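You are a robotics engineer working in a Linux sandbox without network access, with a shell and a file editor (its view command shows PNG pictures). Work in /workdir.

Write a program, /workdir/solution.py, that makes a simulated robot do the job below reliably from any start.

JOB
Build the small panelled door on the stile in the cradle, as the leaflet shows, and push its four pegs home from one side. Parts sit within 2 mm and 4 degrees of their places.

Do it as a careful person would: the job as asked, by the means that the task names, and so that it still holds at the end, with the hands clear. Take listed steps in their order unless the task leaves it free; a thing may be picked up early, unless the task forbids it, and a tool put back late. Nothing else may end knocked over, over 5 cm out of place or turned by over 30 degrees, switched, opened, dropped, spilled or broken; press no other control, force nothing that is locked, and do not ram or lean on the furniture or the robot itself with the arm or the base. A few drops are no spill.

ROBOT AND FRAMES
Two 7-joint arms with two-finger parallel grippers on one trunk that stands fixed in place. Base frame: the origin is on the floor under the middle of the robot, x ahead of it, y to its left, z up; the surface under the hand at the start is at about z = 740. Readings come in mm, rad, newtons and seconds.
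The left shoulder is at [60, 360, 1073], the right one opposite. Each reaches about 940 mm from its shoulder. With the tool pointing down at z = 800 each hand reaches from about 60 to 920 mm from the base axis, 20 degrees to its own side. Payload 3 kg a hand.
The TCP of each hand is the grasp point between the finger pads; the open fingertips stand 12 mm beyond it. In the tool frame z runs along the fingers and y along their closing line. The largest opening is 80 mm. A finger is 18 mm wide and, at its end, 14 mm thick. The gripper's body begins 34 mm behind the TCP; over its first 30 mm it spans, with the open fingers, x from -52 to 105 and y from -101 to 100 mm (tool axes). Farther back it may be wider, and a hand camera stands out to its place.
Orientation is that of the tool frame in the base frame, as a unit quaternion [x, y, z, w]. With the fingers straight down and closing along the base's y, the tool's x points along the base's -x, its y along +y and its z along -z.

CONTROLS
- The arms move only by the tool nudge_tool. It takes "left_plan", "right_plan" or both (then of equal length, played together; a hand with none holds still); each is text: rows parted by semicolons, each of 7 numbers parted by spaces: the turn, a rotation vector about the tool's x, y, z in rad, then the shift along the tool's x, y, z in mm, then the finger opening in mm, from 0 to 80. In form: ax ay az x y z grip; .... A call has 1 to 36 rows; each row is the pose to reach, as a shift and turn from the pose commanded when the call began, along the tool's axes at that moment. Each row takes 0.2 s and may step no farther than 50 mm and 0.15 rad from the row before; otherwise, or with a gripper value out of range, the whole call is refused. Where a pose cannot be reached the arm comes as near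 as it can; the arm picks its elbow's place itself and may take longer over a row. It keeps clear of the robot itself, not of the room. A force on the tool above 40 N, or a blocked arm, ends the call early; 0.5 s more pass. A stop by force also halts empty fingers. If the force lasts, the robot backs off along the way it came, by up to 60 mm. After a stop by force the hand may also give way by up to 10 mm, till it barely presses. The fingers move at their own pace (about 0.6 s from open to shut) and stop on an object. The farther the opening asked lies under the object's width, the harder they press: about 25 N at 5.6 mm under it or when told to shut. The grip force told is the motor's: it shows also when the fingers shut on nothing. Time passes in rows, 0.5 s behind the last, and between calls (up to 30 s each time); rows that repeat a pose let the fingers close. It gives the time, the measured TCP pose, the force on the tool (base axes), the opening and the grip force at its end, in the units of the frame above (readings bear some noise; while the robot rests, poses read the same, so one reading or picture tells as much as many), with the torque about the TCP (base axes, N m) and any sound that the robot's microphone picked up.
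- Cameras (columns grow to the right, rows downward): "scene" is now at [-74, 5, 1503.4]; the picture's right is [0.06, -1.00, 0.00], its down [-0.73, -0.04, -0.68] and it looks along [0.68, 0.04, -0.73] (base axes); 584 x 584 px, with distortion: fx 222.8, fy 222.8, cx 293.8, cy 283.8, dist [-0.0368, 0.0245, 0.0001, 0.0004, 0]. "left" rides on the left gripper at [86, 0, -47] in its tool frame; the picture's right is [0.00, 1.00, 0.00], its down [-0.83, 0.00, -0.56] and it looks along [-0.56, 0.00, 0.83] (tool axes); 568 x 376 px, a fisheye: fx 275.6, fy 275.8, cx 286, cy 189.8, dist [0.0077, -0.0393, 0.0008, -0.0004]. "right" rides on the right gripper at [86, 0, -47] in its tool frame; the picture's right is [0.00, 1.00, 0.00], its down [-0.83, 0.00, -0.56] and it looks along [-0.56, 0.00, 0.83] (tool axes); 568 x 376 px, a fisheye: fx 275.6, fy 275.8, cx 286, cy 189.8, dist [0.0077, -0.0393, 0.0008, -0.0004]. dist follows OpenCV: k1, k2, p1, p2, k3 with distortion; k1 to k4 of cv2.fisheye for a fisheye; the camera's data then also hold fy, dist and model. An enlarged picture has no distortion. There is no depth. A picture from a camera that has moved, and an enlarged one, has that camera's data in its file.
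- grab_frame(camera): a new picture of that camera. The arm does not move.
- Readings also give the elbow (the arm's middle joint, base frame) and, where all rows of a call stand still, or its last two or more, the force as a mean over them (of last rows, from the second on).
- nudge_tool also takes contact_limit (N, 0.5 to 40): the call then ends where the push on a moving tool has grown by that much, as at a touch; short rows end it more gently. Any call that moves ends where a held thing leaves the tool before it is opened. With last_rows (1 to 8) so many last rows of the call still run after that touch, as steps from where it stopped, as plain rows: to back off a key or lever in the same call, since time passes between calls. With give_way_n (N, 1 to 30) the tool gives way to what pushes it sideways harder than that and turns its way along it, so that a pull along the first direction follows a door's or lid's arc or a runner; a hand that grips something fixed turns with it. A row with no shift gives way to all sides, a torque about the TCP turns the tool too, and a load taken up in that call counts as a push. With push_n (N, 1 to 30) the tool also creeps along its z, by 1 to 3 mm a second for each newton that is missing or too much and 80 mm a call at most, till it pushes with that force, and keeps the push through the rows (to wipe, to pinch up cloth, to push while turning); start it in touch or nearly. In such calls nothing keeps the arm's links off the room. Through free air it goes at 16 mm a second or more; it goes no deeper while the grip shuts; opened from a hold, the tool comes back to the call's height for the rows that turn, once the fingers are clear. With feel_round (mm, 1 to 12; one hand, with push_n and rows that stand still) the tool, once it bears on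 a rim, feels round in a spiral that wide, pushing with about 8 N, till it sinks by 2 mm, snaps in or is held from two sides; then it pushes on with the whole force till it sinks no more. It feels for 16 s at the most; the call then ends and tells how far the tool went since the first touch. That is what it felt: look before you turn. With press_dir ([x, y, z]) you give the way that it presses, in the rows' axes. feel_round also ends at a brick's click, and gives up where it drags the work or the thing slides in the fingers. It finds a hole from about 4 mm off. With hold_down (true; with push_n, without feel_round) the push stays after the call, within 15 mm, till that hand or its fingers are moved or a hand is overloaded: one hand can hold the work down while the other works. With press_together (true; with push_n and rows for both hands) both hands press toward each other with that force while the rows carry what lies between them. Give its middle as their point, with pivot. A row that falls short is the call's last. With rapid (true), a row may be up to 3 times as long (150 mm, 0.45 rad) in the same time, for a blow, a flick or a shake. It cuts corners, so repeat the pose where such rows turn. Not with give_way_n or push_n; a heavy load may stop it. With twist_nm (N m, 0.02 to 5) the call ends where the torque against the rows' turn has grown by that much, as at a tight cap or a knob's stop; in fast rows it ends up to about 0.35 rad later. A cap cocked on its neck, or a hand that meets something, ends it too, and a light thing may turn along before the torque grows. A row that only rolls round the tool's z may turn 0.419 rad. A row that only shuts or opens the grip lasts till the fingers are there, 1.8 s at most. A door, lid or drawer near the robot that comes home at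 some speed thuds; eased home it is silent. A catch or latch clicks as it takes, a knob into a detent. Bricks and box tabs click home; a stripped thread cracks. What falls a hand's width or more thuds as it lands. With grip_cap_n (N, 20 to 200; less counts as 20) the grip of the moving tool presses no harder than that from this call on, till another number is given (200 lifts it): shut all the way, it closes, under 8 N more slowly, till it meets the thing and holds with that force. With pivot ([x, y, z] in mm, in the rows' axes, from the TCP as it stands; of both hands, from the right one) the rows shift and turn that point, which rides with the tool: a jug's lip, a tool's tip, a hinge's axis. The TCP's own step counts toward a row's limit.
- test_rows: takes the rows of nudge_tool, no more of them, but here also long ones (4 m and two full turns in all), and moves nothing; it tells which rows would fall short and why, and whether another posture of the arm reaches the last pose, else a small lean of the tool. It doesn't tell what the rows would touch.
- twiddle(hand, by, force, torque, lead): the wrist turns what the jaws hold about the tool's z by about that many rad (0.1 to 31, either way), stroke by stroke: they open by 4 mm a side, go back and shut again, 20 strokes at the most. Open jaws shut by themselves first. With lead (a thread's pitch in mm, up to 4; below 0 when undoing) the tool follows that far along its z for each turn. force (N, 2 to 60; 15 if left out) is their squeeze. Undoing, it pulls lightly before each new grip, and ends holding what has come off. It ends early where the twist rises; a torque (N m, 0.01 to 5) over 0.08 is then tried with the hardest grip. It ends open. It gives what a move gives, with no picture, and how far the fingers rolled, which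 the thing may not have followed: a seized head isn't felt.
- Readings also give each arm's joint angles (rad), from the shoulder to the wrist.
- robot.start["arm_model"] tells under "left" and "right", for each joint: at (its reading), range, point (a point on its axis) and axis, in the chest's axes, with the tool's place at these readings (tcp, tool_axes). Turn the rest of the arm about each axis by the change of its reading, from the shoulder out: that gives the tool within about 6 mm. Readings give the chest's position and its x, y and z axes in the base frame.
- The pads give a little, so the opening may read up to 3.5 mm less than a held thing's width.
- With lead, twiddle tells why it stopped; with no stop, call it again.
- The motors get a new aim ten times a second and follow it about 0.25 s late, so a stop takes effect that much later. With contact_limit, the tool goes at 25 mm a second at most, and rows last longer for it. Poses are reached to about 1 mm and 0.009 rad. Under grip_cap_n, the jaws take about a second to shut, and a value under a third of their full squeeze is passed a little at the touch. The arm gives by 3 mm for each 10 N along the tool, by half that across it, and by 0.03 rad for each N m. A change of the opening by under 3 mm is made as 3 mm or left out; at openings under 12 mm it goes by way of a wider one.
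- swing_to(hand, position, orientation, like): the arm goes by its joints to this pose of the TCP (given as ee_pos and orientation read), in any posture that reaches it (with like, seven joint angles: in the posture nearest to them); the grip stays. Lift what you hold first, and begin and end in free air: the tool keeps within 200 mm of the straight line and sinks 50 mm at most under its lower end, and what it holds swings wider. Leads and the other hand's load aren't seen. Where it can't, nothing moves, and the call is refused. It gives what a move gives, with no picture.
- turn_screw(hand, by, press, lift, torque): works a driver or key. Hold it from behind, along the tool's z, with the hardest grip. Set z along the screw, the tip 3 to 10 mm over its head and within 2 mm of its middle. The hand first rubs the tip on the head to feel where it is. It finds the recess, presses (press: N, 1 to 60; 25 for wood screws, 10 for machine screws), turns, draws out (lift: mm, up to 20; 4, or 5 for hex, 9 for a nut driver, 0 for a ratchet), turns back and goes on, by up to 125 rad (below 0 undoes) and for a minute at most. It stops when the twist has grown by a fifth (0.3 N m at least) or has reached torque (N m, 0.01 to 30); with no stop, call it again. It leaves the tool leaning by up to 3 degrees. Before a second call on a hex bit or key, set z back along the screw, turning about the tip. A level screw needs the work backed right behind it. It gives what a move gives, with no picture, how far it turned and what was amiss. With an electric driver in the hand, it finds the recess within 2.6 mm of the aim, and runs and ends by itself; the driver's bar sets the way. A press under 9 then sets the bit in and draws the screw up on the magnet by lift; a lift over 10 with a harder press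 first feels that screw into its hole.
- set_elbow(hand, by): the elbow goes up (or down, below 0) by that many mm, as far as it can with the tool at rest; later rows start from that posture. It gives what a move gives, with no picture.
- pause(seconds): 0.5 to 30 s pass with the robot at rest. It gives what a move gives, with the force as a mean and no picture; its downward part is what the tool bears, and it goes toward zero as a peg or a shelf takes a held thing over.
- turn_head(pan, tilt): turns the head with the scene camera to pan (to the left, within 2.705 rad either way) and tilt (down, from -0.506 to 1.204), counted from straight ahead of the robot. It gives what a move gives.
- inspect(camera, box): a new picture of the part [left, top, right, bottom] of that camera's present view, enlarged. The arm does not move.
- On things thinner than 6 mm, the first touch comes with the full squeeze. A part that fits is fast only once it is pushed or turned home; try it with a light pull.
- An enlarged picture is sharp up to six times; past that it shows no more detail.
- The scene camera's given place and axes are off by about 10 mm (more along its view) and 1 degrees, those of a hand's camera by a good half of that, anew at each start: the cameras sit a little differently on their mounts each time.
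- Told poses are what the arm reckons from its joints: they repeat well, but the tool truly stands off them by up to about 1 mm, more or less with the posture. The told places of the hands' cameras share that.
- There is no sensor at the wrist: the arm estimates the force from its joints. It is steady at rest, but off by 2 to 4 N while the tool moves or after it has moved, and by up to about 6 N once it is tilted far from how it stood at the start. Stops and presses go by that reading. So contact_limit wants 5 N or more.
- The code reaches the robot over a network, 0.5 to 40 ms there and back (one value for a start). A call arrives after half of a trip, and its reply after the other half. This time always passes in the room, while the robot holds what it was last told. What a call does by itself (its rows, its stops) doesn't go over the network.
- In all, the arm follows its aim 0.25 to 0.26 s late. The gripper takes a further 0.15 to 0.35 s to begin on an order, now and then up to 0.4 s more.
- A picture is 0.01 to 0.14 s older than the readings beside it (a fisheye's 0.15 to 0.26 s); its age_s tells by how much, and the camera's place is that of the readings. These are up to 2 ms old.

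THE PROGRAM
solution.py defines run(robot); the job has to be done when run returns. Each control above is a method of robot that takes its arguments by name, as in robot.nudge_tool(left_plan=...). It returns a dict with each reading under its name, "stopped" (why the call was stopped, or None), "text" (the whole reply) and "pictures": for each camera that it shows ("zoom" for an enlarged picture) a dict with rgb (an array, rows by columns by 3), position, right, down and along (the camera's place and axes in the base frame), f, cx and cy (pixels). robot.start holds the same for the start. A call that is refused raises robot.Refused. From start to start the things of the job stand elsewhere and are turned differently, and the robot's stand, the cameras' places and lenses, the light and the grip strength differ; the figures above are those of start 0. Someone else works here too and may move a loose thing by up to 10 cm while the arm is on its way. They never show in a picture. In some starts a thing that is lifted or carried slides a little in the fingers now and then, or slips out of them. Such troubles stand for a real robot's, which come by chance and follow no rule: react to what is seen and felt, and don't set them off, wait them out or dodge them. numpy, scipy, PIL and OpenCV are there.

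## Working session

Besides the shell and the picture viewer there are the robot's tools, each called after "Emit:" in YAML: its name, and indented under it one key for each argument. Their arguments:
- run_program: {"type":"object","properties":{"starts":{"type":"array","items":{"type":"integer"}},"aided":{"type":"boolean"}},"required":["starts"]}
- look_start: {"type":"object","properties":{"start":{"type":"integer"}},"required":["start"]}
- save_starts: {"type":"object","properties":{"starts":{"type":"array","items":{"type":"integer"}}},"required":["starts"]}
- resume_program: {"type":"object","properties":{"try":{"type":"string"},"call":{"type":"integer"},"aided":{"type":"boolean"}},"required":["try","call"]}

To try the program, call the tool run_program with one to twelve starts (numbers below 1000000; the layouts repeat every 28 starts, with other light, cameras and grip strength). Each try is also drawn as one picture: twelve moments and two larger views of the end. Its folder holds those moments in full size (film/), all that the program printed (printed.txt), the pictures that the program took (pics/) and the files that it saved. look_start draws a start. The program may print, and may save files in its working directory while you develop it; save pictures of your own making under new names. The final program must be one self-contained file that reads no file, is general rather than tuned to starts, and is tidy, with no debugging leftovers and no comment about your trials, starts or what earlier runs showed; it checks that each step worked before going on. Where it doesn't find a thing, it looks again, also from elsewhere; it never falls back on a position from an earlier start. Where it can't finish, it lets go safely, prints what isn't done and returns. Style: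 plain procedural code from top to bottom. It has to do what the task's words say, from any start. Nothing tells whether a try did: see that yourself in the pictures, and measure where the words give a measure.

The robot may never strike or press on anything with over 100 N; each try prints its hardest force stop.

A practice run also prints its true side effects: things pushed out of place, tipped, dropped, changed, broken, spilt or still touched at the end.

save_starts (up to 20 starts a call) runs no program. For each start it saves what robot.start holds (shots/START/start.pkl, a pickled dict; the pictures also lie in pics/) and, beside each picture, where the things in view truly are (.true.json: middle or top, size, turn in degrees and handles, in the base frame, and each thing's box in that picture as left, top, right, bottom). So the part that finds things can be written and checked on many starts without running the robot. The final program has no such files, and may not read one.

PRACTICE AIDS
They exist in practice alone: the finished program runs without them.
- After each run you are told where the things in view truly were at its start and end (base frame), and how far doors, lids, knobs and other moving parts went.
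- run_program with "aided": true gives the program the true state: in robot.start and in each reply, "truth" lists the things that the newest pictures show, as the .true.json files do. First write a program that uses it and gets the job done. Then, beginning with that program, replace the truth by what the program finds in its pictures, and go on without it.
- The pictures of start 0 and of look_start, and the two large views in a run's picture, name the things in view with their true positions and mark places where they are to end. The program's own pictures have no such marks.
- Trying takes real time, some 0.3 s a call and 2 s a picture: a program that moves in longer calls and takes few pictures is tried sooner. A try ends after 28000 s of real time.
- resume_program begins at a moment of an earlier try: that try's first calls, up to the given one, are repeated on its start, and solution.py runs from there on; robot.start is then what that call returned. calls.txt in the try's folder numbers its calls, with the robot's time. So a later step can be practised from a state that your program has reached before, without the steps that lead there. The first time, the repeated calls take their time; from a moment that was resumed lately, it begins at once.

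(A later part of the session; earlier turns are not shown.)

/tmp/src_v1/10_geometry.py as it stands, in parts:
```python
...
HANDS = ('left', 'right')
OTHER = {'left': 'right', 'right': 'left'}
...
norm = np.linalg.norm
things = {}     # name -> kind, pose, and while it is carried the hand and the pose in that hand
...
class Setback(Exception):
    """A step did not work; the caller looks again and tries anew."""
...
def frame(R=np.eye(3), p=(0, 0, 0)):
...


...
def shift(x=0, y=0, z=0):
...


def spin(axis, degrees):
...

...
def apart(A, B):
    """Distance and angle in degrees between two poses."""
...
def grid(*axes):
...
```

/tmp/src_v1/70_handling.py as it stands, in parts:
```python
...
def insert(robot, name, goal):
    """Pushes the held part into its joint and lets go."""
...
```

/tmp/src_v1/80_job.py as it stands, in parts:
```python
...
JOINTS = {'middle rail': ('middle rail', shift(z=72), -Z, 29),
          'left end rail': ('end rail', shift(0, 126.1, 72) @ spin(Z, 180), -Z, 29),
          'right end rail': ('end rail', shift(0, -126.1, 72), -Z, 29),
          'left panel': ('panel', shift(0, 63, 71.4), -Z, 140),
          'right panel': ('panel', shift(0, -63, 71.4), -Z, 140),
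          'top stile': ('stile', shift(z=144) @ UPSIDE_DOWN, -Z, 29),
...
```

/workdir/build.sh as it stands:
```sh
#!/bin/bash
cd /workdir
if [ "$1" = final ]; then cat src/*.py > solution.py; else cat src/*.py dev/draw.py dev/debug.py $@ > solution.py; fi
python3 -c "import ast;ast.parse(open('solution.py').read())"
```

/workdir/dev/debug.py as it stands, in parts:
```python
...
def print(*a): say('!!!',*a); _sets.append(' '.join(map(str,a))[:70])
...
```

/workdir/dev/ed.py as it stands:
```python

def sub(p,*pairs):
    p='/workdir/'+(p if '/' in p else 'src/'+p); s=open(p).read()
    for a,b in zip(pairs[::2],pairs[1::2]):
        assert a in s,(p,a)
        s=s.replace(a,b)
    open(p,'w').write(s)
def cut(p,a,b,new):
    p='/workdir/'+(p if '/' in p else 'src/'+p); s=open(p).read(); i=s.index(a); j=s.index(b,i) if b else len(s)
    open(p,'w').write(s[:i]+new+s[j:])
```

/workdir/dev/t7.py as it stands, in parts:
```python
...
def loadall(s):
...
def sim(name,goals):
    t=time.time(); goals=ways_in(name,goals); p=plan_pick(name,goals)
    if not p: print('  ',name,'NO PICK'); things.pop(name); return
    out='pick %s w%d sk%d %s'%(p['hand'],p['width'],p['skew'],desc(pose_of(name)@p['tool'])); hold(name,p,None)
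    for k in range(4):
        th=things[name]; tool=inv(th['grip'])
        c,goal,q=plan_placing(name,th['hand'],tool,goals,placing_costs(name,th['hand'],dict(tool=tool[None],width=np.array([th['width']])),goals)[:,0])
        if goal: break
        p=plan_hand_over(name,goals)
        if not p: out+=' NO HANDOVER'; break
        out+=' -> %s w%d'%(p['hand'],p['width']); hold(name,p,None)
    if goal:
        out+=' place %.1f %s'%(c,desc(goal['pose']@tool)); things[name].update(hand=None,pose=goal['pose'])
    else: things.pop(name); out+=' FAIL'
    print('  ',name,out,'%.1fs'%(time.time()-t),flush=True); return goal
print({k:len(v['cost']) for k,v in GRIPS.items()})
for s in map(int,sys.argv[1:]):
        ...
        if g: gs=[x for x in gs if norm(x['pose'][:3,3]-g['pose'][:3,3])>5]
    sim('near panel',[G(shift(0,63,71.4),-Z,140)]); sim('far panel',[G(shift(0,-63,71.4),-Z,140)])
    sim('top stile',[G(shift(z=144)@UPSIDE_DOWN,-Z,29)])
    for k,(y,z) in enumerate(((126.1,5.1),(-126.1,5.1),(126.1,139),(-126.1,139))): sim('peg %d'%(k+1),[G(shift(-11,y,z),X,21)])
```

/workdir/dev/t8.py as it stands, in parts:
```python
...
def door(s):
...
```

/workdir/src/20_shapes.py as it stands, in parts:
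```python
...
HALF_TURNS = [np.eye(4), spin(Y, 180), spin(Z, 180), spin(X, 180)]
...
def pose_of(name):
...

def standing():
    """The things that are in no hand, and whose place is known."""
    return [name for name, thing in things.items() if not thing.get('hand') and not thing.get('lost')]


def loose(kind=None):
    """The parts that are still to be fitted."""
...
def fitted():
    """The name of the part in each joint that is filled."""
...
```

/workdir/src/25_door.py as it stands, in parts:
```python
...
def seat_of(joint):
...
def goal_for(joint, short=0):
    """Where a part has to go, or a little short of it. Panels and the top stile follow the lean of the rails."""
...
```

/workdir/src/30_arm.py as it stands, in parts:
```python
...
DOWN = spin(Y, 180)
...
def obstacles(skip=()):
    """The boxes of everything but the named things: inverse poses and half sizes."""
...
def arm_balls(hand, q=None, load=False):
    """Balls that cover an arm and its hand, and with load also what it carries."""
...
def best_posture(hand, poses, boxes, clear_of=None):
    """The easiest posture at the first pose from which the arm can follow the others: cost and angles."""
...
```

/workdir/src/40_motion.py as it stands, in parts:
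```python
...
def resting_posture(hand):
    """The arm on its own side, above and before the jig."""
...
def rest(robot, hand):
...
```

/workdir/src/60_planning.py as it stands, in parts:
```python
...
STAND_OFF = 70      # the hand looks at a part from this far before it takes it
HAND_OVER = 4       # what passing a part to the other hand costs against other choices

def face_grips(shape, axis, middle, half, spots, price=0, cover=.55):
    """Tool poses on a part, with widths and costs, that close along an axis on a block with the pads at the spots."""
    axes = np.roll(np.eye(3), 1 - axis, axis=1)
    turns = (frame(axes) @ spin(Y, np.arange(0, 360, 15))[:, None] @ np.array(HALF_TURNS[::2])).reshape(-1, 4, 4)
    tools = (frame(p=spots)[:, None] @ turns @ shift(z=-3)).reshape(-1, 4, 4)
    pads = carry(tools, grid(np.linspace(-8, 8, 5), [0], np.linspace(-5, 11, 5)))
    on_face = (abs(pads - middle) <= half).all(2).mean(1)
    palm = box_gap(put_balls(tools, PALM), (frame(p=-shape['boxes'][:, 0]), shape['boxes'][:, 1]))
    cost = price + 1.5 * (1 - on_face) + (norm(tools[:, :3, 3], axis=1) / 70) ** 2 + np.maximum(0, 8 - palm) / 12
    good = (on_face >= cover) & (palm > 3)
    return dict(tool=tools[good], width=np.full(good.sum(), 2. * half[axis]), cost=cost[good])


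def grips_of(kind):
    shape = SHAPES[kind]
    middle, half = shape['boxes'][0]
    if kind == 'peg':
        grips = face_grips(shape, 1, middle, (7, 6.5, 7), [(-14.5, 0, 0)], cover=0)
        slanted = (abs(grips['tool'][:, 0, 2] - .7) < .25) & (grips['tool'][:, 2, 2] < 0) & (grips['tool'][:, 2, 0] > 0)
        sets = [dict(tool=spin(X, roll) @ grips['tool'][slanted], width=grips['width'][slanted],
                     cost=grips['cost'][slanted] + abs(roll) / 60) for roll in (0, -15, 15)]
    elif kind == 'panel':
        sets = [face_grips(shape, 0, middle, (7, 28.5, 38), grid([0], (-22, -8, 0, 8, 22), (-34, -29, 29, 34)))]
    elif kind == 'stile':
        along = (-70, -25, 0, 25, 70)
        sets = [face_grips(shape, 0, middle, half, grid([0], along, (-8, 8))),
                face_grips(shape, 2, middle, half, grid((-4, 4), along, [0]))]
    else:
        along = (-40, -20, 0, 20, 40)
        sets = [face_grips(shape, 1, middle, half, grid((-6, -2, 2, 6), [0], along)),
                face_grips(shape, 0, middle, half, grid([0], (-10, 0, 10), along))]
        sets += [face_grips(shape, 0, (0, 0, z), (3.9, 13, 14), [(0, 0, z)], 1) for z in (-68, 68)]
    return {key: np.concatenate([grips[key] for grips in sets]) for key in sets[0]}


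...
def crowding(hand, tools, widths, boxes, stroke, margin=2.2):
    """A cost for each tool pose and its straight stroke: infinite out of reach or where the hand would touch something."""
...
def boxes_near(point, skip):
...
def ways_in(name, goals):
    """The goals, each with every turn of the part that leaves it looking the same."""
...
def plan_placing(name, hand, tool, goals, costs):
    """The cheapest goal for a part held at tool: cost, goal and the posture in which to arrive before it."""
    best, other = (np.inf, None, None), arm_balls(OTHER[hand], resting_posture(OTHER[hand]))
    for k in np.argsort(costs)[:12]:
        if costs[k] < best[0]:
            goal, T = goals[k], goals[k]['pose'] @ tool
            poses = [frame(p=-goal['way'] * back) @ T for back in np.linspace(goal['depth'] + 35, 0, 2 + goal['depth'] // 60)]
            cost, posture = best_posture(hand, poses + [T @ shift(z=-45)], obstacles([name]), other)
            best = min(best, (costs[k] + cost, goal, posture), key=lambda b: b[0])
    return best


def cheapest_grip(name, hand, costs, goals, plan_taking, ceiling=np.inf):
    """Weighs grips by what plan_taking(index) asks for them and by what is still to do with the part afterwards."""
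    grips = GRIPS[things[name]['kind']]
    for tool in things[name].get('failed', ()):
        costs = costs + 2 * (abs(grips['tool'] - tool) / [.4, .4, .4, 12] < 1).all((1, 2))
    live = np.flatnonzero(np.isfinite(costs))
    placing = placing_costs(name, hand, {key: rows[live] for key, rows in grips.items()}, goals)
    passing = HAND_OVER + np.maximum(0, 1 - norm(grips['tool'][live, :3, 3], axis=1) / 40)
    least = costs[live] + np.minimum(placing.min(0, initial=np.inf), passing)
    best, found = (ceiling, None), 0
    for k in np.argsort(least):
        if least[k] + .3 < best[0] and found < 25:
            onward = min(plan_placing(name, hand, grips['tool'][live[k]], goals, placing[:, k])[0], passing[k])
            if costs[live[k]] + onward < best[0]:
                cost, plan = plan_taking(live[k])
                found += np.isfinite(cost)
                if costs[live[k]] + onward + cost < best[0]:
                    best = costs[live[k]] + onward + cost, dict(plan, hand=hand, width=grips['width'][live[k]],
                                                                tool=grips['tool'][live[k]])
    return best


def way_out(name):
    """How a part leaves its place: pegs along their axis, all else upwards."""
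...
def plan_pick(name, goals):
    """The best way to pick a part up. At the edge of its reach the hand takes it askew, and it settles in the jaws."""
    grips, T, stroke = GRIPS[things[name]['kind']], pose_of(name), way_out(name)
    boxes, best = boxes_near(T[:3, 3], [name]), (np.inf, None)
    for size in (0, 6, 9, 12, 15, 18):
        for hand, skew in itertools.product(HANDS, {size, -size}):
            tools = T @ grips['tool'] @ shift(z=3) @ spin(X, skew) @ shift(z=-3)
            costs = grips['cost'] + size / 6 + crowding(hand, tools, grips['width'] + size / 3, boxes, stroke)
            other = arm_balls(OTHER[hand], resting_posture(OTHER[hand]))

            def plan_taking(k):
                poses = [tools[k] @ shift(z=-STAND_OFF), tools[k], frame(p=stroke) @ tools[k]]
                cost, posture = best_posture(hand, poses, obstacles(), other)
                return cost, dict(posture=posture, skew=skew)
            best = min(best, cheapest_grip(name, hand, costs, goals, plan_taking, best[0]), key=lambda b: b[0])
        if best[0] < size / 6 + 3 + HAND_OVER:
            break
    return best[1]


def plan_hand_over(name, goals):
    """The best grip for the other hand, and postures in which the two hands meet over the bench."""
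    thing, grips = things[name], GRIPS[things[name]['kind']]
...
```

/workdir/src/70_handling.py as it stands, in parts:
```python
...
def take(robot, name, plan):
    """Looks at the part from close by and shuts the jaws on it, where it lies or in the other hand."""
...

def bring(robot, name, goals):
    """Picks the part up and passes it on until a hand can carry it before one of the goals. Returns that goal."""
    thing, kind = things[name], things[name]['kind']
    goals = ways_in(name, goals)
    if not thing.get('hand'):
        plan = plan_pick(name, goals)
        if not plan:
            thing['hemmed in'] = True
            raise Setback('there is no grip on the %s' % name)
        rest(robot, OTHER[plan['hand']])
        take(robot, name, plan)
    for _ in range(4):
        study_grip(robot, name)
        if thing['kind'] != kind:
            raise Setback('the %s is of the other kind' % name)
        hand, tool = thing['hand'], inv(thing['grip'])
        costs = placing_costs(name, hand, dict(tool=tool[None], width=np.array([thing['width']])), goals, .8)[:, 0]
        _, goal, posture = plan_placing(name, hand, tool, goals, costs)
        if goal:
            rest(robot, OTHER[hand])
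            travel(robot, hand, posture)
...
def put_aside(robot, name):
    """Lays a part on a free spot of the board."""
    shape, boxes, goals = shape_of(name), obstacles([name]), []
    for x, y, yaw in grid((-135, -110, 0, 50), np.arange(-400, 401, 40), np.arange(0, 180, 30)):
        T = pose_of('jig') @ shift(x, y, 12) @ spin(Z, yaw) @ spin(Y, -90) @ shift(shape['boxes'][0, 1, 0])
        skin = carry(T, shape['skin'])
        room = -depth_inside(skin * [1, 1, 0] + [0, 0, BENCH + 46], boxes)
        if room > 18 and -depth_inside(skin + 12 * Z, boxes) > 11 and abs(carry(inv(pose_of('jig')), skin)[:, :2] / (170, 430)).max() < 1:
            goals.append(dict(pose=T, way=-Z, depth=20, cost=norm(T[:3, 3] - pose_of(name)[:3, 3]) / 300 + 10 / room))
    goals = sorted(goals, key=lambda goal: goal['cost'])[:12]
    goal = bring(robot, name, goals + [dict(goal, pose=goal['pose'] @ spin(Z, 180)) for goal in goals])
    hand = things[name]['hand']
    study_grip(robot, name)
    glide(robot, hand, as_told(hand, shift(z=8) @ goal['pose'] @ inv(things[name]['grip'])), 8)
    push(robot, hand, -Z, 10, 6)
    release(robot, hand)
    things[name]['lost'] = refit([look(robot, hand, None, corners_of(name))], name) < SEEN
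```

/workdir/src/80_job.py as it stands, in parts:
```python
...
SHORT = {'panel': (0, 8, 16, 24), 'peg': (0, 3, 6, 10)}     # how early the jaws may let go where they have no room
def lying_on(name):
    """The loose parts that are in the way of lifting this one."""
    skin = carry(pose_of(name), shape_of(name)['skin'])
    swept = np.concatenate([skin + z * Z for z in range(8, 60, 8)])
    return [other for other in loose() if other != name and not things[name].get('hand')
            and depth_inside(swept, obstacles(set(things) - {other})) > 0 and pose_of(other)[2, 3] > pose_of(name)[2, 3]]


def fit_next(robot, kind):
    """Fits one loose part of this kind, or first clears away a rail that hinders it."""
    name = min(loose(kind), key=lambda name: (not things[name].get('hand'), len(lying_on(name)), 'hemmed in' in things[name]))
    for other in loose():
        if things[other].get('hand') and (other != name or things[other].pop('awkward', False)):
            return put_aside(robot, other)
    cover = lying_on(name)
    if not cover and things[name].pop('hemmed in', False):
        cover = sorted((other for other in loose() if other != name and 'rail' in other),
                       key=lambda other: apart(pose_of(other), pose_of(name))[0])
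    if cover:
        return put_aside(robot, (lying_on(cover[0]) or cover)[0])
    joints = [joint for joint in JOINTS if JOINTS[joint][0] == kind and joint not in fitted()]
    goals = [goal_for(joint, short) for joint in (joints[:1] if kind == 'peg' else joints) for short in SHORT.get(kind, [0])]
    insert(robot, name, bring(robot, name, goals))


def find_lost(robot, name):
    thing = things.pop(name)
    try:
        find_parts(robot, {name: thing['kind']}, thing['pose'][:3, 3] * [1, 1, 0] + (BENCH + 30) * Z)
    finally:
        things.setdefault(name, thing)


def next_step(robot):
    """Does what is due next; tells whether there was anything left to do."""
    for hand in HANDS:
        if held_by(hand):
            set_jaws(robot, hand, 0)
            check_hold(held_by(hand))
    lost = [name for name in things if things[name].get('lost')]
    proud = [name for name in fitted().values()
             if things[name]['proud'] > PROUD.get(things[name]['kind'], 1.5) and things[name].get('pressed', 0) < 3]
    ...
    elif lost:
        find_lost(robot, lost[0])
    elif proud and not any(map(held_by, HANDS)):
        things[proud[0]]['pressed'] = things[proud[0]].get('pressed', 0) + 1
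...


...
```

```bash
cd /workdir; cat > dev/t9.py <<'E'
import sys
src=open('/workdir/dev/t8.py').read(); a=sys.argv; sys.argv=['x']; exec(src)
J=door(int(a[1]))
def tool(tilt,below=False):
    # z forward-down by tilt, camera above
    t=np.radians(tilt); z=np.array([np.cos(t),0,-np.sin(t)]); x=np.array([np.sin(t),0,np.cos(t)])*(-1 if below else 1)
    return frame(np.c_[x,np.cross(z,x),z],(-14.5,0,0))@shift(z=-3)
rolls=np.arange(-60,61,7.5)
print('rolls',rolls)
for hand in ('right','left'):
  other=arm_balls(OTHER[hand],resting_posture(OTHER[hand]))
  for n in ('peg 1','peg 2','peg 3','peg 4') if hand=='right' else ():
    T=pose_of(n); stroke=way_out(n); boxes=boxes_near(T[:3,3],[n]); print(n,hand,T[:3,3])
    for tilt in (25,30,35,40,45):
        tools=T@spin(X,rolls)@tool(tilt); c=crowding(hand,tools,np.full(len(tools),13.),boxes,stroke); row=''
        for k in range(len(tools)):
            cost,q=best_posture(hand,[tools[k]@shift(z=-STAND_OFF),tools[k],frame(p=stroke)@tools[k]],obstacles(),other)
            row+='  X  ' if np.isinf(c[k]) else '  .  ' if np.isinf(cost) else '%4.1f '%(cost+c[k])
        print('   ',tilt,row)
  for j in ('lower left peg','lower right peg'):
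   for short in (0,8):
    g=goal_for(j,short); print(j,hand,short)
    for tilt in (25,30,35,40,45,60):
        tools=g['pose']@spin(X,rolls)@tool(tilt); c=crowding(hand,tools,np.full(len(tools),13.),boxes_near(g['pose'][:3,3],['peg 1']),-X*56); row=''
        for k in range(len(tools)):
            cost,q=best_posture(hand,[shift(-56)@tools[k],tools[k],tools[k]@shift(z=-45)],obstacles(),other)
            row+='  X  ' if np.isinf(c[k]) else '  .  ' if np.isinf(cost) else '%4.1f '%(cost+c[k])
        print('   ',tilt,row)
E
python3 dev/t9.py 3
```

```text
rolls [-60.  -52.5 -45.  -37.5 -30.  -22.5 -15.   -7.5   0.    7.5  15.   22.5  30.   37.5  45.   52.5  60. ]
peg 1 right [ 719.46 -305.54  791.96]
    25   X    X    X    X    X   1.7   .    .    .    .    .    .    X    X    X    X    X  
    30   X    X    X    X    X   1.5   .    .    .    .    .    .    X    X    X    X    X  
    35   X    X    X    X    X   1.1  1.7   .    .    .    .    .    X    X    X    X    X  
    40   X    X    X    X   0.8  0.8  1.1  1.7   .    .    .   2.0  1.4   X    X    X    X  
    45   X    X    X    X   0.8  0.8  0.8  1.0  1.3  1.6  1.4  1.2  0.9   X    X    X    X  
peg 2 right [ 719.5  -345.54  791.98]
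    25   X    X    X    X    X    .    .    .    .    .    .    .    X    X    X    X    X  
    30   X    X    X    X    X    .    .    .    .    .    .    .    X    X    X    X    X  
    35   X    X    X    X    X   1.6   .    .    .    .    .    .    X    X    X    X    X  
    40   X    X    X    X   0.8  1.1  1.6  2.2   .    .   2.0  1.4  1.0   X    X    X    X  
    45   X    X    X    X   0.8  0.8  1.0  1.3  1.5  1.4  1.2  0.9  0.8   X    X    X    X  
peg 3 right [ 719.54 -385.54  792.  ]
    25   X    X    X    X    X    .    .    .    .    .    .    .    X    X    X    X    X  
    30   X    X    X    X    X    .    .    .    .    .    .   2.0   X    X    X    X    X  
    35   X    X    X    X    X    .    .    .    .    .    .   1.4   X    X    X    X    X  
    40   X    X    X    X   1.1  1.6  2.1   .    .   2.0  1.4  1.0  0.8   X    X    X    X  
    45   X    X    X    X   0.8  1.0  1.2  1.5  1.4  1.2  0.9  0.8  0.8   X    X    X    X  
peg 4 right [ 719.59 -425.54  792.02]
    25   X    X    X    X    X    .    .    .    .    .    .   1.5   X    X    X    X    X  
    30   X    X    X    X    X    .    .    .    .    .   2.0  1.3  1.2   X    X    X    X  
    35   X    X    X    X    X    .    .    .    .    .   1.5  1.0  0.8   X    X    X    X  
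    40   X    X    X    X   1.6  2.2   .    .   2.1  1.5  1.0  0.7  0.8   X    X    X    X  
    45   X    X    X    X   1.0  1.3  1.5  1.5  1.2  0.9  0.7  0.8  0.8  0.9   X    X    X  
lower left peg right 0
    25   X    X    X    X    X    X    X   0.8  0.8  0.7  0.7  0.8  0.8   X    X    X    X  
    30   X    X    X    X    X    X   1.0  0.8  0.8  0.8  0.8  0.9  1.0   X    X    X    X  
    35   X    X    X    X    X    X    X    X    X    X    X    X    X    X    X    X    X  
    40   X    X    X    X    X    X    X    X    X    X    X    X    X    X    X    X    X  
    45   X    X    X    X    X    X    X    X    X    X    X    X    X    X    X    X    X  
    60   X    X    X    X    X    X    X    X    X    X    X    X    X    X    X    X    X  
lower left peg right 8
    25   X    X    X    X    X    X    X   0.5  0.5  0.5  0.5  0.4  0.4   X    X    X    X  
    30   X    X    X    X    X    X   1.0  0.5  0.5  0.5  0.5  0.4  0.5   X    X    X    X  
    35   X    X    X    X    X    X   0.5  0.5  0.5  0.5  0.5  0.4  0.5  2.0   X    X    X  
    40   X    X    X    X    X    X    X    X    X    X    X    X    X    X    X    X    X  
    45   X    X    X    X    X    X    X    X    X    X    X    X    X    X    X    X    X  
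    60   X    X    X    X    X    X    X    X    X    X    X    X    X    X    X    X    X  
lower right peg right 0
    25   X    X    X    X   0.7  0.8  0.9  1.3  2.1   X    X    X    X    X    X    X    X  
    30   X    X    X    X   0.8  0.8  0.8  1.0  1.5   X    X    X    X    X    X    X    X  
    35   X    X    X    X    X    X    X    X    X    X    X    X    X    X    X    X    X  
    40   X    X    X    X    X    X    X    X    X    X    X    X    X    X    X    X    X  
    45   X    X    X    X    X    X    X    X    X    X    X    X    X    X    X    X    X  
    60   X    X    X    X    X    X    X    X    X    X    X    X    X    X    X    X    X  
lower right peg right 8
    25   X    X    X    X   0.3  0.4  0.6  1.1  1.8   X    X    X    X    X    X    X    X  
    30   X    X    X    X   0.3  0.4  0.5  0.8  1.3   X    X    X    X    X    X    X    X  
    35   X    X    X   0.9  0.3  0.4  0.4  0.5  0.8   X    X    X    X    X    X    X    X  
    40   X    X    X    X    X    X    X    X    X    X    X    X    X    X    X    X    X  
    45   X    X    X    X    X    X    X    X    X    X    X    X    X    X    X    X    X  
    60   X    X    X    X    X    X    X    X    X    X    X    X    X    X    X    X    X  
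lower left peg left 0
    25   X    X    X    X    X    X    X   0.8  0.7  0.7  0.7  0.7  0.7   X    X    X    X  
    30   X    X    X    X    X    X   1.2  0.8  0.8  0.8  0.8  0.9  0.8   X    X    X    X  
    35   X    X    X    X    X    X    X    X    X    X    X    X    X    X    X    X    X  
    40   X    X    X    X    X    X    X    X    X    X    X    X    X    X    X    X    X  
    45   X    X    X    X    X    X    X    X    X    X    X    X    X    X    X    X    X  
    60   X    X    X    X    X    X    X    X    X    X    X    X    X    X    X    X    X  
lower left peg left 8
    25   X    X    X    X    X    X    X   0.5  0.5  0.5  0.5  0.4  0.3   X    X    X    X  
    30   X    X    X    X    X    X   1.2  0.5  0.5  0.5  0.5  0.4  0.3   X    X    X    X  
    35   X    X    X    X    X    X   0.6  0.5  0.5  0.5  0.5  0.4  0.3  0.9   X    X    X  
    40   X    X    X    X    X    X    X    X    X    X    X    X    X    X    X    X    X  
    45   X    X    X    X    X    X    X    X    X    X    X    X    X    X    X    X    X  
    60   X    X    X    X    X    X    X    X    X    X    X    X    X    X    X    X    X  
lower right peg left 0
    25   X    X    X    X   2.1  2.3  2.6   .    X    X    X    X    X    X    X    X    X  
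    30   X    X    X    X   2.4  2.3  2.4   .    X    X    X    X    X    X    X    X    X  
    35   X    X    X    X    X    X    X    X    X    X    X    X    X    X    X    X    X  
    40   X    X    X    X    X    X    X    X    X    X    X    X    X    X    X    X    X  
    45   X    X    X    X    X    X    X    X    X    X    X    X    X    X    X    X    X  
    60   X    X    X    X    X    X    X    X    X    X    X    X    X    X    X    X    X  
lower right peg left 8
    25   X    X    X    X   0.9  1.1  1.4  1.7  2.4   X    X    X    X    X    X    X    X  
    30   X    X    X    X   1.1  1.2  1.4  1.6  2.3   X    X    X    X    X    X    X    X  
    35   X    X    X   2.1  1.2  1.1  1.2  1.5   X    X    X    X    X    X    X    X    X  
    40   X    X    X    X    X    X    X    X    X    X    X    X    X    X    X    X    X  
    45   X    X    X    X    X    X    X    X    X    X    X    X    X    X    X    X    X  
    60   X    X    X    X    X    X    X    X    X    X    X    X    X    X    X    X    X  
```

```bash
cd /workdir; cat > /tmp/e.py <<'E'
exec(open('/workdir/dev/ed.py').read())
cut('60_planning.py',"    if kind == 'peg':\n        grips = face","    elif kind == 'panel'",'''    if kind == 'peg':
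        slanted = [spin(X, roll) @ shift(-14.5) @ spin(Y, 90 + tilt) @ spin(Z, 180) @ shift(z=-3)
                   for roll, tilt in grid((0, -11, 11, -22, 22), (30, 35, 60))]
        upright = [shift(-12, 0, 8.3) @ DOWN @ S for S in HALF_TURNS[::2]]
        tools = np.array(slanted + upright)
        sets = [dict(tool=tools, width=np.full(len(tools), 13.), cost=1 + abs(tools[:, 2, 1]) + 2 * (tools[:, 2, 2] < -.99))]
''')
sub('60_planning.py','for k in np.argsort(costs)[:12]:\n        if costs[k] < best[0]:\n            goal','for k in np.argsort(costs):\n        if costs[k] + .1 < best[0]:\n            goal',
"    passing = HAND_OVER + np.maximum(0, 1 - norm(grips['tool'][live, :3, 3], axis=1) / 40)\n",
"    passing = np.inf if things[name]['kind'] == 'peg' else HAND_OVER\n    passing = passing + np.maximum(0, 1 - norm(grips['tool'][live, :3, 3], axis=1) / 40)\n",
'''"""The best way to pick a part up. At''','''"""The cost and plan of the best way to pick a part up. At''',
"    boxes, best = boxes_near(T[:3, 3], [name]), (np.inf, None)\n    for size in (0, 6, 9, 12, 15, 18):",
"    boxes, best = boxes_near(T[:3, 3], [name]), (np.inf, None)\n    for size in (0, 6, 9, 12, 15, 18) if things[name]['kind'] != 'peg' else [0]:",
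"            break\n    return best[1]\n\n\ndef plan_hand_over","            break\n    return best\n\n\ndef plan_hand_over",
"face_grips(shape, axis, middle, half, spots, price=0, cover=.55)","face_grips(shape, axis, middle, half, spots, price=0)",
"on_face >= cover","on_face >= .55")
cut('70_handling.py','def bring(robot','    for _ in range(4):\n        study','''def pick_up(robot, names, goals):
    """Picks up the part that is easiest to bring to one of the goals; tells whether there was one."""
    plans = {name: plan_pick(name, ways_in(name, goals)) for name in names}
    name = min(plans, key=lambda name: plans[name][0], default=None)
    if name and plans[name][1]:
        rest(robot, OTHER[plans[name][1]['hand']])
        take(robot, name, plans[name][1])
    return bool(carried())


def bring(robot, name, goals):
    """Passes a held part on until a hand can carry it before one of the goals. Returns that goal."""
    thing, kind = things[name], things[name]['kind']
    goals = ways_in(name, goals)
''')
sub('70_handling.py',"    goal = bring(robot, name, goals + [dict(goal, pose=goal['pose'] @ spin(Z, 180)) for goal in goals])\n",
"""    goals += [dict(goal, pose=goal['pose'] @ spin(Z, 180)) for goal in goals]
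    if not goals or not (carried() or pick_up(robot, [name], goals)):
        raise Setback('the %s cannot be put aside' % name)
    goal = bring(robot, name, goals)
""")
sub('20_shapes.py','def standing():','''def carried():
    return next((name for name, thing in things.items() if thing.get('hand')), None)


def standing():''')
cut('80_job.py','def fit_next','def find_lost','''def fit_next(robot, kind):
    """Fits one loose part of this kind, or first clears away a part that hinders it."""
    joints = [joint for joint in JOINTS if JOINTS[joint][0] == kind and joint not in fitted()]
    goals = [goal_for(joint, short) for joint in joints for short in SHORT.get(kind, [0])]
    lower = [goal for goal in goals if 'lower' in goal['joint']]
    free = [name for name in loose(kind) if not lying_on(name)]
    if carried() and (carried() not in loose(kind) or things[carried()].pop('awkward', False)):
        put_aside(robot, carried())
    elif carried() or (lower and pick_up(robot, free, lower)) or pick_up(robot, free, goals):
        goals = [dict(goal, cost=goal['cost'] + 3 * ('upper' in goal['joint'])) for goal in goals]
        insert(robot, carried(), bring(robot, carried(), goals))
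    else:
        name = min(loose(kind), key=lambda name: len(lying_on(name)))
        cover = lying_on(name) or sorted((other for other in loose() if other != name and things[other]['kind'] != 'peg'),
                                         key=lambda other: apart(pose_of(other), pose_of(name))[0])
        if not cover or apart(pose_of(cover[0]), pose_of(name))[0] > 200:
            raise Setback('there is no grip on the %s' % name)
        put_aside(robot, (lying_on(cover[0]) or cover)[0])


''')
sub('80_job.py',"""if other != name and not things[name].get('hand')
            and depth""","""if other != name
            and depth""","not any(map(held_by, HANDS))","not carried()")
sub('dev/t7.py',"p=plan_pick(name,goals)","p=plan_pick(name,goals)[1]")
E
python3 /tmp/e.py; cat > dev/t8.py <<'E'
src=open('/workdir/dev/t7.py').read(); exec(src[:src.index("print({k:len")])
def door(s):
    truth,J,views=loadall(s)
    for n in ('r0','r1','r2'): things.pop(n)
    for j,n in zip(list(JOINTS)[:6],('r0 rail','r1 rail','r2 rail','near panel','far panel','top stile')):
        things[n]=dict(kind=JOINTS[j][0],pose=seat_of(j),joint=j,proud=0)
    return J
if sys.argv[0].endswith('t8.py'):
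  for s in map(int,sys.argv[1:]):
    print(s,door(s)[1,3])
    for k in range(4):
        t=time.time()
        goals=[goal_for(j,x) for j in list(JOINTS)[6:] if j not in fitted() for x in SHORT['peg']]
        goals=[g for g in goals if 'lower' in g['joint']] or goals
        c={n:plan_pick(n,ways_in(n,goals))[0] for n in loose('peg')}; n=min(c,key=c.get); print(np.array(list(c.values())),'%.1f'%(time.time()-t))
        g=sim(n,goals); j=g['joint']
        things[n]=dict(kind='peg',pose=seat_of(j),joint=j,proud=3)
        print('      ',j,'short',g and g['short'])
E
time python3 dev/t8.py 6 3 0 1 5
```

```text
6 -120.0
[4.6  3.99 3.35 2.97] 3.0
   peg 4 pick right w13 sk0 p[ 703. -475.  792.] z[ 0.9  0.2 -0.4] place 0.8 p[762.   6. 802.] z[ 0.9  0.1 -0.5] 0.6s
       lower left peg short 0
[4.6  4.08 3.45] 1.2
   peg 3 pick right w13 sk0 p[ 703. -435.  792.] z[ 0.9  0.2 -0.4] place 0.9 p[ 763. -245.  802.] z[ 0.9 -0.2 -0.5] 0.4s
       lower right peg short 0
[2.44 2.44] 1.3
   peg 2 pick right w13 sk0 p[ 704. -395.  793.] z[ 0.5  0.  -0.8] place 0.8 p[763.   6. 937.] z[ 0.5  0.  -0.9] 1.2s
       upper left peg short 0
[2.42] 0.5
   peg 1 pick right w13 sk0 p[ 704. -355.  793.] z[ 0.5  0.  -0.8] place 0.8 p[ 764. -246.  937.] z[ 0.5  0.  -0.9] 0.7s
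       upper right peg short 0
3 -70.0
[3.66 4.44 4.22 3.47] 2.8
   peg 4 pick right w13 sk0 p[ 702. -426.  793.] z[ 0.9  0.2 -0.4] place 0.8 p[761.  55. 802.] z[ 0.9  0.1 -0.5] 0.6s
       lower left peg short 0
[3.71 4.44 4.22] 1.3
   peg 1 pick right w13 sk0 p[ 702. -305.  792.] z[ 0.9 -0.2 -0.4] place 0.8 p[ 762. -196.  802.] z[ 0.9 -0.2 -0.5] 0.5s
       lower right peg short 0
[2.45 2.45] 1.4
   peg 3 pick right w13 sk0 p[ 703. -386.  794.] z[ 0.5  0.  -0.8] place 0.8 p[763.  56. 937.] z[ 0.5  0.  -0.9] 0.8s
       upper left peg short 0
[2.43] 0.4
   peg 2 pick right w13 sk0 p[ 703. -346.  794.] z[ 0.5  0.  -0.8] place 0.8 p[ 763. -197.  937.] z[ 0.5  0.  -0.9] 0.4s
       upper right peg short 0
0 -20.0
[3.06 3.52 4.25 4.4 ] 2.1
   peg 1 pick right w13 sk0 p[ 701. -254.  793.] z[ 0.9 -0.2 -0.4] place 0.8 p[761. 106. 803.] z[ 0.9 -0.1 -0.5] 0.8s
       lower left peg short 0
[3.48 4.25 4.4 ] 1.2
   peg 2 pick right w13 sk0 p[ 701. -294.  793.] z[ 0.9 -0.2 -0.4] place 0.8 p[ 761. -146.  803.] z[ 0.9 -0.1 -0.5] 0.4s
       lower right peg short 0
[2.47 2.47] 1.3
   peg 3 pick right w13 sk0 p[ 702. -335.  794.] z[ 0.5 -0.  -0.8] place 0.8 p[763. 104. 937.] z[ 0.5  0.6 -0.6] 0.7s
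       upper left peg short 0
[2.43] 0.4
   peg 4 pick right w13 sk0 p[ 702. -375.  794.] z[ 0.5 -0.  -0.8] place 0.8 p[ 762. -146.  938.] z[ 0.5 -0.  -0.9] 0.5s
       upper right peg short 0
1 30.0
[2.48 3.07 3.44 4.09] 2.4
   peg 1 pick left w13 sk0 p[ 702. -205.  793.] z[ 0.9  0.  -0.5] place 0.8 p[762. -96. 803.] z[ 0.9  0.  -0.5] 0.8s
       lower right peg short 0
[3.07 3.44 4.09] 0.9
   peg 2 pick right w13 sk0 p[ 702. -245.  793.] z[ 0.9 -0.2 -0.4] place 0.8 p[762. 156. 803.] z[ 0.9  0.1 -0.5] 0.5s
       lower left peg short 0
[2.45 2.45] 1.3
   peg 3 pick right w13 sk0 p[ 703. -285.  794.] z[ 0.5  0.  -0.8] place 0.8 p[763. 155. 938.] z[ 0.5  0.2 -0.8] 0.8s
       upper left peg short 0
[2.43] 0.4
   peg 4 pick right w13 sk0 p[ 703. -325.  794.] z[ 0.5  0.  -0.8] place 0.8 p[763. -96. 938.] z[ 0.5  0.  -0.9] 0.4s
       upper right peg short 0
5 80.0
[2.46 2.48 3.1  3.24] 2.3
   peg 1 pick left w13 sk0 p[ 702. -155.  793.] z[ 0.9  0.  -0.5] place 0.8 p[762. -46. 803.] z[ 0.9 -0.  -0.5] 0.7s
       lower right peg short 0
[2.51 3.13 4.87] 1.0
   peg 2 pick left w13 sk0 p[ 702. -195.  793.] z[ 0.9  0.  -0.5] place 0.8 p[762. 205. 803.] z[ 0.9  0.1 -0.5] 0.3s
       lower left peg short 0
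[2.45 2.46] 1.5
   peg 3 pick right w13 sk0 p[ 703. -235.  794.] z[ 0.5 -0.  -0.8] place 0.8 p[763. 204. 937.] z[ 0.5  0.6 -0.6] 1.1s
       upper left peg short 0
[2.43] 0.4
   peg 4 pick right w13 sk0 p[ 703. -275.  794.] z[ 0.5 -0.  -0.8] place 0.8 p[763. -46. 938.] z[ 0.5 -0.  -0.9] 0.5s
       upper right peg short 0
real	0m43.474s
user	0m40.969s
sys	0m0.569s
```

```bash
cd /workdir; ./build.sh
```

```text
(no output)
```

Emit:
run_program:
  starts: [1,3,4,6,8,9]

```text
start 1: the program ran to its end; ended at 768 s after 661 calls; force stops 0; side effects: none; picture: runs/017_start1/film.png
truly, at the start (base frame, mm): end rail middle [801.0, 447.0, 763.0], turned 62.0 degrees; end rail middle [806.0, 330.0, 763.0], turned -33.0 degrees; middle rail middle [714.0, 361.0, 795.0], turned -66.0 degrees; raised panel middle [820.0, -260.0, 812.0], turned -90.0 degrees; raised panel middle [895.0, -260.0, 812.0], turned -90.0 degrees; grooved stile middle [672.0, 40.0, 772.0], turned -90.0 degrees; door peg middle [723.0, -205.0, 792.0], turned -90.0 degrees; door peg middle [723.0, -245.0, 792.0], turned -90.0 degrees; door peg middle [723.0, -285.0, 792.0], turned -90.0 degrees; door peg middle [723.0, -325.0, 792.0], turned -90.0 degrees; grooved stile middle [790.0, 30.0, 796.0], turned -90.0 degrees
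truly, at the end (base frame, mm): end rail middle [790.0, 156.0, 868.0], turned -90.0 degrees; end rail middle [790.0, -96.0, 868.0], turned 90.0 degrees; middle rail middle [790.0, 30.0, 868.0], turned -90.0 degrees; raised panel middle [790.0, 93.0, 868.0], turned 90.0 degrees; raised panel middle [790.0, -33.0, 868.0], turned -90.0 degrees; grooved stile middle [790.0, 30.0, 940.0], turned -90.0 degrees; door peg middle [782.0, -96.0, 801.0], turned -90.0 degrees; door peg middle [782.0, 156.0, 801.0], turned -88.0 degrees; door peg middle [782.0, -96.0, 935.0], turned -95.0 degrees; door peg middle [782.0, 155.0, 935.0], turned -87.0 degrees; grooved stile middle [790.0, 30.0, 796.0], turned -90.0 degrees
fitted 10 proud [0.2, 0.4, 0.3, 0.0, 0.0, 0.9, 0.0, 0.2, 0.3, 0.1] [] 0

start 3: the program ran to its end; ended at 792 s after 717 calls; force stops 0; side effects: none; picture: runs/017_start3/film.png
truly, at the start (base frame, mm): end rail middle [832.0, 176.0, 763.0], turned -62.0 degrees; end rail middle [648.0, 413.0, 760.0], turned -121.0 degrees; middle rail middle [846.0, 282.0, 763.0], turned 87.0 degrees; raised panel middle [820.0, -360.0, 812.0], turned -90.0 degrees; raised panel middle [895.0, -360.0, 812.0], turned -90.0 degrees; grooved stile middle [672.0, -60.0, 772.0], turned -90.0 degrees; door peg middle [723.0, -305.0, 792.0], turned -90.0 degrees; door peg middle [723.0, -345.0, 792.0], turned -90.0 degrees; door peg middle [723.0, -385.0, 792.0], turned -90.0 degrees; door peg middle [723.0, -425.0, 792.0], turned -90.0 degrees; grooved stile middle [790.0, -70.0, 796.0], turned -90.0 degrees; door jig board middle [790.0, -70.0, 772.0], turned -90.0 degrees
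truly, at the end (base frame, mm): end rail middle [790.0, 55.0, 868.0], turned -90.0 degrees; end rail middle [791.0, -196.0, 868.0], turned 90.0 degrees; middle rail middle [791.0, -71.0, 868.0], turned 90.0 degrees; raised panel middle [790.0, -133.0, 868.0], turned -90.0 degrees; raised panel middle [790.0, -8.0, 868.0], turned 90.0 degrees; grooved stile middle [791.0, -70.0, 940.0], turned 90.0 degrees; door peg middle [782.0, 56.0, 801.0], turned -88.0 degrees; door peg middle [783.0, -197.0, 935.0], turned -90.0 degrees; door peg middle [782.0, 56.0, 935.0], turned -85.0 degrees; door peg middle [782.0, -197.0, 801.0], turned -92.0 degrees; grooved stile middle [790.0, -70.0, 796.0], turned -90.0 degrees
fitted 10 proud [0.4, 0.2, 0.4, 0.0, 0.1, 0.5, 0.0, 0.0, 0.0, 0.2] ['the right arm would not swing: it found no way there; nothing moved'] 1

start 4: the program ran to its end; ended at 270 s after 235 calls; force stops 0; side effects: none; picture: runs/017_start4/film.png
truly, at the start (base frame, mm): end rail middle [829.0, 360.0, 763.0], turned 43.0 degrees; end rail middle [763.0, 166.0, 775.0], turned 151.0 degrees; middle rail middle [804.0, 303.0, 763.0], turned 27.0 degrees; raised panel middle [820.0, -310.0, 812.0], turned -90.0 degrees; raised panel middle [895.0, -310.0, 812.0], turned -90.0 degrees; grooved stile middle [672.0, -10.0, 772.0], turned -90.0 degrees; door peg middle [723.0, -255.0, 792.0], turned -90.0 degrees; door peg middle [723.0, -295.0, 792.0], turned -90.0 degrees; door peg middle [723.0, -335.0, 792.0], turned -90.0 degrees; door peg middle [723.0, -375.0, 792.0], turned -90.0 degrees; grooved stile middle [790.0, -21.0, 796.0], turned -90.0 degrees
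truly, at the end (base frame, mm): end rail middle [790.0, 105.0, 868.0], turned -90.0 degrees; end rail middle [763.0, 166.0, 775.0], turned 151.0 degrees; middle rail middle [790.0, -21.0, 868.0], turned 90.0 degrees; raised panel middle [820.0, -310.0, 812.0], turned -90.0 degrees; raised panel middle [895.0, -310.0, 812.0], turned -90.0 degrees; grooved stile middle [655.0, -22.0, 763.0], turned -90.0 degrees; door peg middle [723.0, -255.0, 792.0], turned -90.0 degrees; door peg middle [723.0, -295.0, 792.0], turned -90.0 degrees; door peg middle [723.0, -335.0, 792.0], turned -90.0 degrees; door peg middle [723.0, -375.0, 792.0], turned -90.0 degrees; grooved stile middle [790.0, -21.0, 796.0], turned -90.0 degrees
fitted 2 proud [0.2, 0.1] ['there is no grip on the rail 2', 'there is no grip on the rail 2', 'there is no grip on the rail 2', 'there is no grip on the rail 2'] 4

start 6: the program ran to its end; ended at 949 s after 870 calls; force stops 0; side effects: none; picture: runs/017_start6/film.png
truly, at the start (base frame, mm): end rail middle [805.0, 291.0, 763.0], turned -180.0 degrees; end rail middle [873.0, 110.0, 763.0], turned 92.0 degrees; middle rail middle [717.0, 155.0, 795.0], turned 96.0 degrees; raised panel middle [820.0, -410.0, 812.0], turned -90.0 degrees; raised panel middle [895.0, -410.0, 812.0], turned -90.0 degrees; grooved stile middle [672.0, -110.0, 772.0], turned -90.0 degrees; door peg middle [723.0, -355.0, 792.0], turned -90.0 degrees; door peg middle [723.0, -395.0, 792.0], turned -90.0 degrees; door peg middle [723.0, -435.0, 792.0], turned -90.0 degrees; door peg middle [723.0, -475.0, 792.0], turned -90.0 degrees; grooved stile middle [790.0, -120.0, 796.0], turned -90.0 degrees
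truly, at the end (base frame, mm): end rail middle [801.0, 5.0, 868.0], turned -91.0 degrees; end rail middle [797.0, -247.0, 868.0], turned 89.0 degrees; middle rail middle [799.0, -121.0, 868.0], turned -91.0 degrees; raised panel middle [798.0, -183.0, 868.0], turned -91.0 degrees; raised panel middle [800.0, -57.0, 868.0], turned 89.0 degrees; grooved stile middle [799.0, -121.0, 940.0], turned 89.0 degrees; door peg middle [790.0, -247.0, 935.0], turned -90.0 degrees; door peg middle [793.0, 5.0, 935.0], turned -91.0 degrees; door peg middle [789.0, -246.0, 801.0], turned -95.0 degrees; door peg middle [793.0, 5.0, 801.0], turned -90.0 degrees; grooved stile middle [799.0, -121.0, 796.0], turned -91.0 degrees
fitted 10 proud [0.4, 0.2, 0.4, 0.0, 0.1, 0.0, 0.2, 0.1, 0.0, 0.1] ['the rail 1 slipped out of the jaws', 'the rail 2 has moved', 'the peg 4 would not go in'] 3

start 8: the program ran to its end; ended at 853 s after 789 calls; force stops 1, the hardest at 49 N; side effects: none; picture: runs/017_start8/film.png
truly, at the start (base frame, mm): end rail middle [837.0, 444.0, 763.0], turned -112.0 degrees; end rail middle [776.0, 320.0, 783.0], turned -10.0 degrees; middle rail middle [828.0, 316.0, 763.0], turned -65.0 degrees; raised panel middle [820.0, -210.0, 812.0], turned -90.0 degrees; raised panel middle [895.0, -210.0, 812.0], turned -90.0 degrees; grooved stile middle [672.0, 90.0, 772.0], turned -90.0 degrees; door peg middle [723.0, -155.0, 792.0], turned -90.0 degrees; door peg middle [723.0, -195.0, 792.0], turned -90.0 degrees; door peg middle [723.0, -235.0, 792.0], turned -90.0 degrees; door peg middle [723.0, -275.0, 792.0], turned -90.0 degrees; grooved stile middle [790.0, 80.0, 796.0], turned -90.0 degrees
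truly, at the end (base frame, mm): end rail middle [789.0, 206.0, 868.0], turned -90.0 degrees; end rail middle [789.0, -46.0, 868.0], turned 90.0 degrees; middle rail middle [789.0, 80.0, 868.0], turned -90.0 degrees; raised panel middle [789.0, 18.0, 868.0], turned -90.0 degrees; raised panel middle [789.0, 143.0, 868.0], turned 90.0 degrees; grooved stile middle [789.0, 80.0, 940.0], turned -90.0 degrees; door peg middle [781.0, -46.0, 801.0], turned -89.0 degrees; door peg middle [781.0, 207.0, 801.0], turned -88.0 degrees; door peg middle [781.0, 207.0, 935.0], turned -86.0 degrees; door peg middle [781.0, -46.0, 935.0], turned -95.0 degrees; grooved stile middle [789.0, 80.0, 796.0], turned -90.0 degrees
fitted 10 proud [0.4, 0.8, 0.4, 0.3, 0.0, 0.2, 0.3, 0.2, 0.1, 0.1] ['the jaws did not close on the rail 3', 'the rail 3 is not where it was'] 2

start 9: the program ran to its end; ended at 217 s after 198 calls; force stops 0; side effects: panel door mid is still touched; picture: runs/017_start9/film.png
truly, at the start (base frame, mm): end rail middle [844.0, 324.0, 763.0], turned -166.0 degrees; end rail middle [753.0, 423.0, 759.0], turned 102.0 degrees; middle rail middle [793.0, 262.0, 763.0], turned -17.0 degrees; raised panel middle [820.0, -310.0, 812.0], turned -90.0 degrees; raised panel middle [895.0, -310.0, 812.0], turned -90.0 degrees; grooved stile middle [672.0, -10.0, 772.0], turned -90.0 degrees; door peg middle [723.0, -255.0, 792.0], turned -90.0 degrees; door peg middle [723.0, -295.0, 792.0], turned -90.0 degrees; door peg middle [723.0, -335.0, 792.0], turned -90.0 degrees; door peg middle [723.0, -375.0, 792.0], turned -90.0 degrees; grooved stile middle [790.0, -20.0, 796.0], turned -90.0 degrees; door jig board middle [790.0, -20.0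, 772.0], turned -90.0 degrees
truly, at the end (base frame, mm): end rail middle [529.0, 349.0, 1089.0], turned 123.0 degrees; end rail middle [753.0, 423.0, 759.0], turned 102.0 degrees; middle rail middle [456.0, 380.0, 1087.0], turned -89.0 degrees; raised panel middle [820.0, -310.0, 812.0], turned -90.0 degrees; raised panel middle [895.0, -310.0, 812.0], turned -90.0 degrees; grooved stile middle [672.0, -10.0, 772.0], turned -90.0 degrees; door peg middle [723.0, -255.0, 792.0], turned -90.0 degrees; door peg middle [723.0, -295.0, 792.0], turned -90.0 degrees; door peg middle [723.0, -335.0, 792.0], turned -90.0 degrees; door peg middle [723.0, -375.0, 792.0], turned -90.0 degrees; grooved stile middle [790.0, -20.0, 796.0], turned -90.0 degrees
fitted 0 proud [] ['the rail 3 is not where it was', 'the left arm stopped on its way: None', 'the left arm stopped on its way: None', 'the left arm stopped on its way: None', 'the left arm stopped on its way: None'] 5
```

```bash
cd /workdir; cat runs/017_start9/log.txt | cut -c1-230; ls runs/017_start9
```

```text
[   0   0] --- step
[  82  70] calibrated True [789.73 -20.1  740.35   0.     0.05  -0.03] [array([1.02, 5.16, 2.5 , 0.1 , 0.26, 0.11]), array([ 0.66, -4.57,  4.47,  0.01, -0.65,  0.27])] [0.83 0.81 0.79 0.77 0.71 0.68 0.68 0.76]
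[ 120  70]  pick_out rail 1 0.69 [752.36 422.96 760.17]
[ 123  70]  pick_out rail 2 0.67 [843.7  324.49 763.52]
[ 130  70]  pick_out rail 3 0.39 
[ 182  99]  pick_out rail 3 0.71 [793.22 262.6  763.57]
[ 182  99]  votes {'rail 1': ('end', [-40.0, 0.0, -1.0]), 'rail 2': ('end', [-52.0, 0.0, -36.0]), 'rail 3': ('mid', [0.0, -107.0, -38.0])}
[ 182  99] --- step
[ 182  99] put aside rail 2
[ 182  99] take rail 2 end rail left w 40.0 skew 0 tcp in part [-9.  0. 40.] z [ 0.01 -0.   -1.  ] from None
[ 194 105]  refit v1 rail 2 score 0.85 n [306] moved [ 0.2 -0.2 -0.  -0.1  0.2  0.3] at [843.8 324.5 763.4] views [0.68] [0.8]
[ 202 109]  gap left 39.5
[ 211 113]  refit v2 rail 2 score 0.80 n [244] moved [-0.2  0.2 -0.2  0.3 -0.2  0. ] at [843.7 324.5 823. ] views [0.47] [0.7] gap 39.5
[ 211 113]  votes {'rail 1': ('end', [-40.0, 0.0, -1.0]), 'rail 2': ('end', [-59.0, 0.0, -44.0]), 'rail 3': ('mid', [0.0, -107.0, -38.0])}
[ 225 119]  refit v3 rail 2 score 0.77 n [244] moved [ 0.4 -0.7 -0.2  0.2 -0.3 -0.4] at [654.3 260.2 817.8] views [0.29] [1.1] gap 39.5
[ 225 119]  votes {'rail 1': ('end', [-40.0, 0.0, -1.0]), 'rail 2': ('end', [-65.0, 0.0, -51.0]), 'rail 3': ('mid', [0.0, -107.0, -38.0])}
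[ 232 121]  push left asked 10.0 went 2.1 limit 6 False F [-2.9 -2.6 -0.4]
[ 239 126]  refit v4 rail 2 score 0.38 n [301] moved [ 1.  -1.6 -1.6  0.6 -1.   0.6] at [653.3 260.5 771.9] views [0.36] [0.4]
[ 239 126] --- step
[ 239 126] take rail 3 middle rail left w 40.0 skew 0 tcp in part [ -9.   0. -40.] z [ 0.01 -0.   -1.  ] from None
[ 246 132]  refit v5 rail 3 score 0.07 n [292] moved [-0.  -0.1 -0.3  0.   0.  -0. ] at [792.9 262.7 763.6] views [0.43] [0.5]
[ 246 132] !!! the rail 3 is not where it was
[ 246 132] --- step
[ 286 161]  pick_out rail 3 0.69 [711.49 309.86 796.94]
[ 286 161]  votes {'rail 1': ('end', [-40.0, 0.0, -1.0]), 'rail 2': ('end', [-65.0, 0.0, -51.0]), 'rail 3': ('mid', [0.0, -111.0, -23.0])}
[ 286 161] --- step
[ 286 161] take rail 3 middle rail left w 40.0 skew 0 tcp in part [-1.  0. -0.] z [ 0.4  -0.   -0.91] from None
[ 296 166]  refit v6 rail 3 score 0.77 n [262] moved [ 0.2 -0.3  0.1  0.   0.  -0.2] at [711.8 309.8 796.9] views [0.55] [0.3]
[ 302 170]  gap left 39.8
[ 311 174]  refit v7 rail 3 score 0.75 n [259] moved [ 0.1  0.  -0.2  0.2 -0.1  0.6] at [711.4 310.  856.7] views [0.54] [0.4] gap 39.8
[ 311 174]  votes {'rail 1': ('end', [-40.0, 0.0, -1.0]), 'rail 2': ('end', [-65.0, 0.0, -51.0]), 'rail 3': ('mid', [0.0, -118.0, -31.0])}
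[ 321 178] !!! the left arm stopped on its way: None
[ 321 178] --- step
[ 323 179]  gap left 44.2
[ 329 182]  refit v8 rail 3 score 0.32 n [259] moved [ 0.8  0.4  0.2 -0.  -0.   0. ] at [793.1 -19.5 949.6] views [0.41] [0.9] gap 44.2
[ 333 183] !!! the left arm stopped on its way: None
[ 333 183] --- step
[ 335 184]  gap left 44.2
[ 341 187]  refit v9 rail 3 score 0.31 n [255] moved [ 0.7  0.4 -0.1 -0.  -0.   0. ] at [792.8 -19.9 948.6] views [0.42] [0.7] gap 44.2
[ 344 188] !!! the left arm stopped on its way: None
[ 344 188] --- step
[ 346 189]  gap left 44.2
[ 352 192]  refit v10 rail 3 score 0.31 n [259] moved [ 0.6  0.2 -0.1 -0.  -0.1  0. ] at [792.6 -20.2 948.1] views [0.44] [0.6] gap 44.2
[ 355 193] !!! the left arm stopped on its way: None
[ 368 198] end; robot time 256
calls.txt
film
film.png
log.txt
pics
printed.txt
refits.pkl
solution.py
state_0.pkl
state_126.pkl
state_132.pkl
state_161.pkl
state_178.pkl
state_183.pkl
state_188.pkl
state_99.pkl
v001_rail_2.jpg
v002_rail_2.jpg
v003_rail_2.jpg
v004_rail_2.jpg
v005_rail_3.jpg
v006_rail_3.jpg
v007_rail_3.jpg
v008_rail_3.jpg
v009_rail_3.jpg
v010_rail_3.jpg
```

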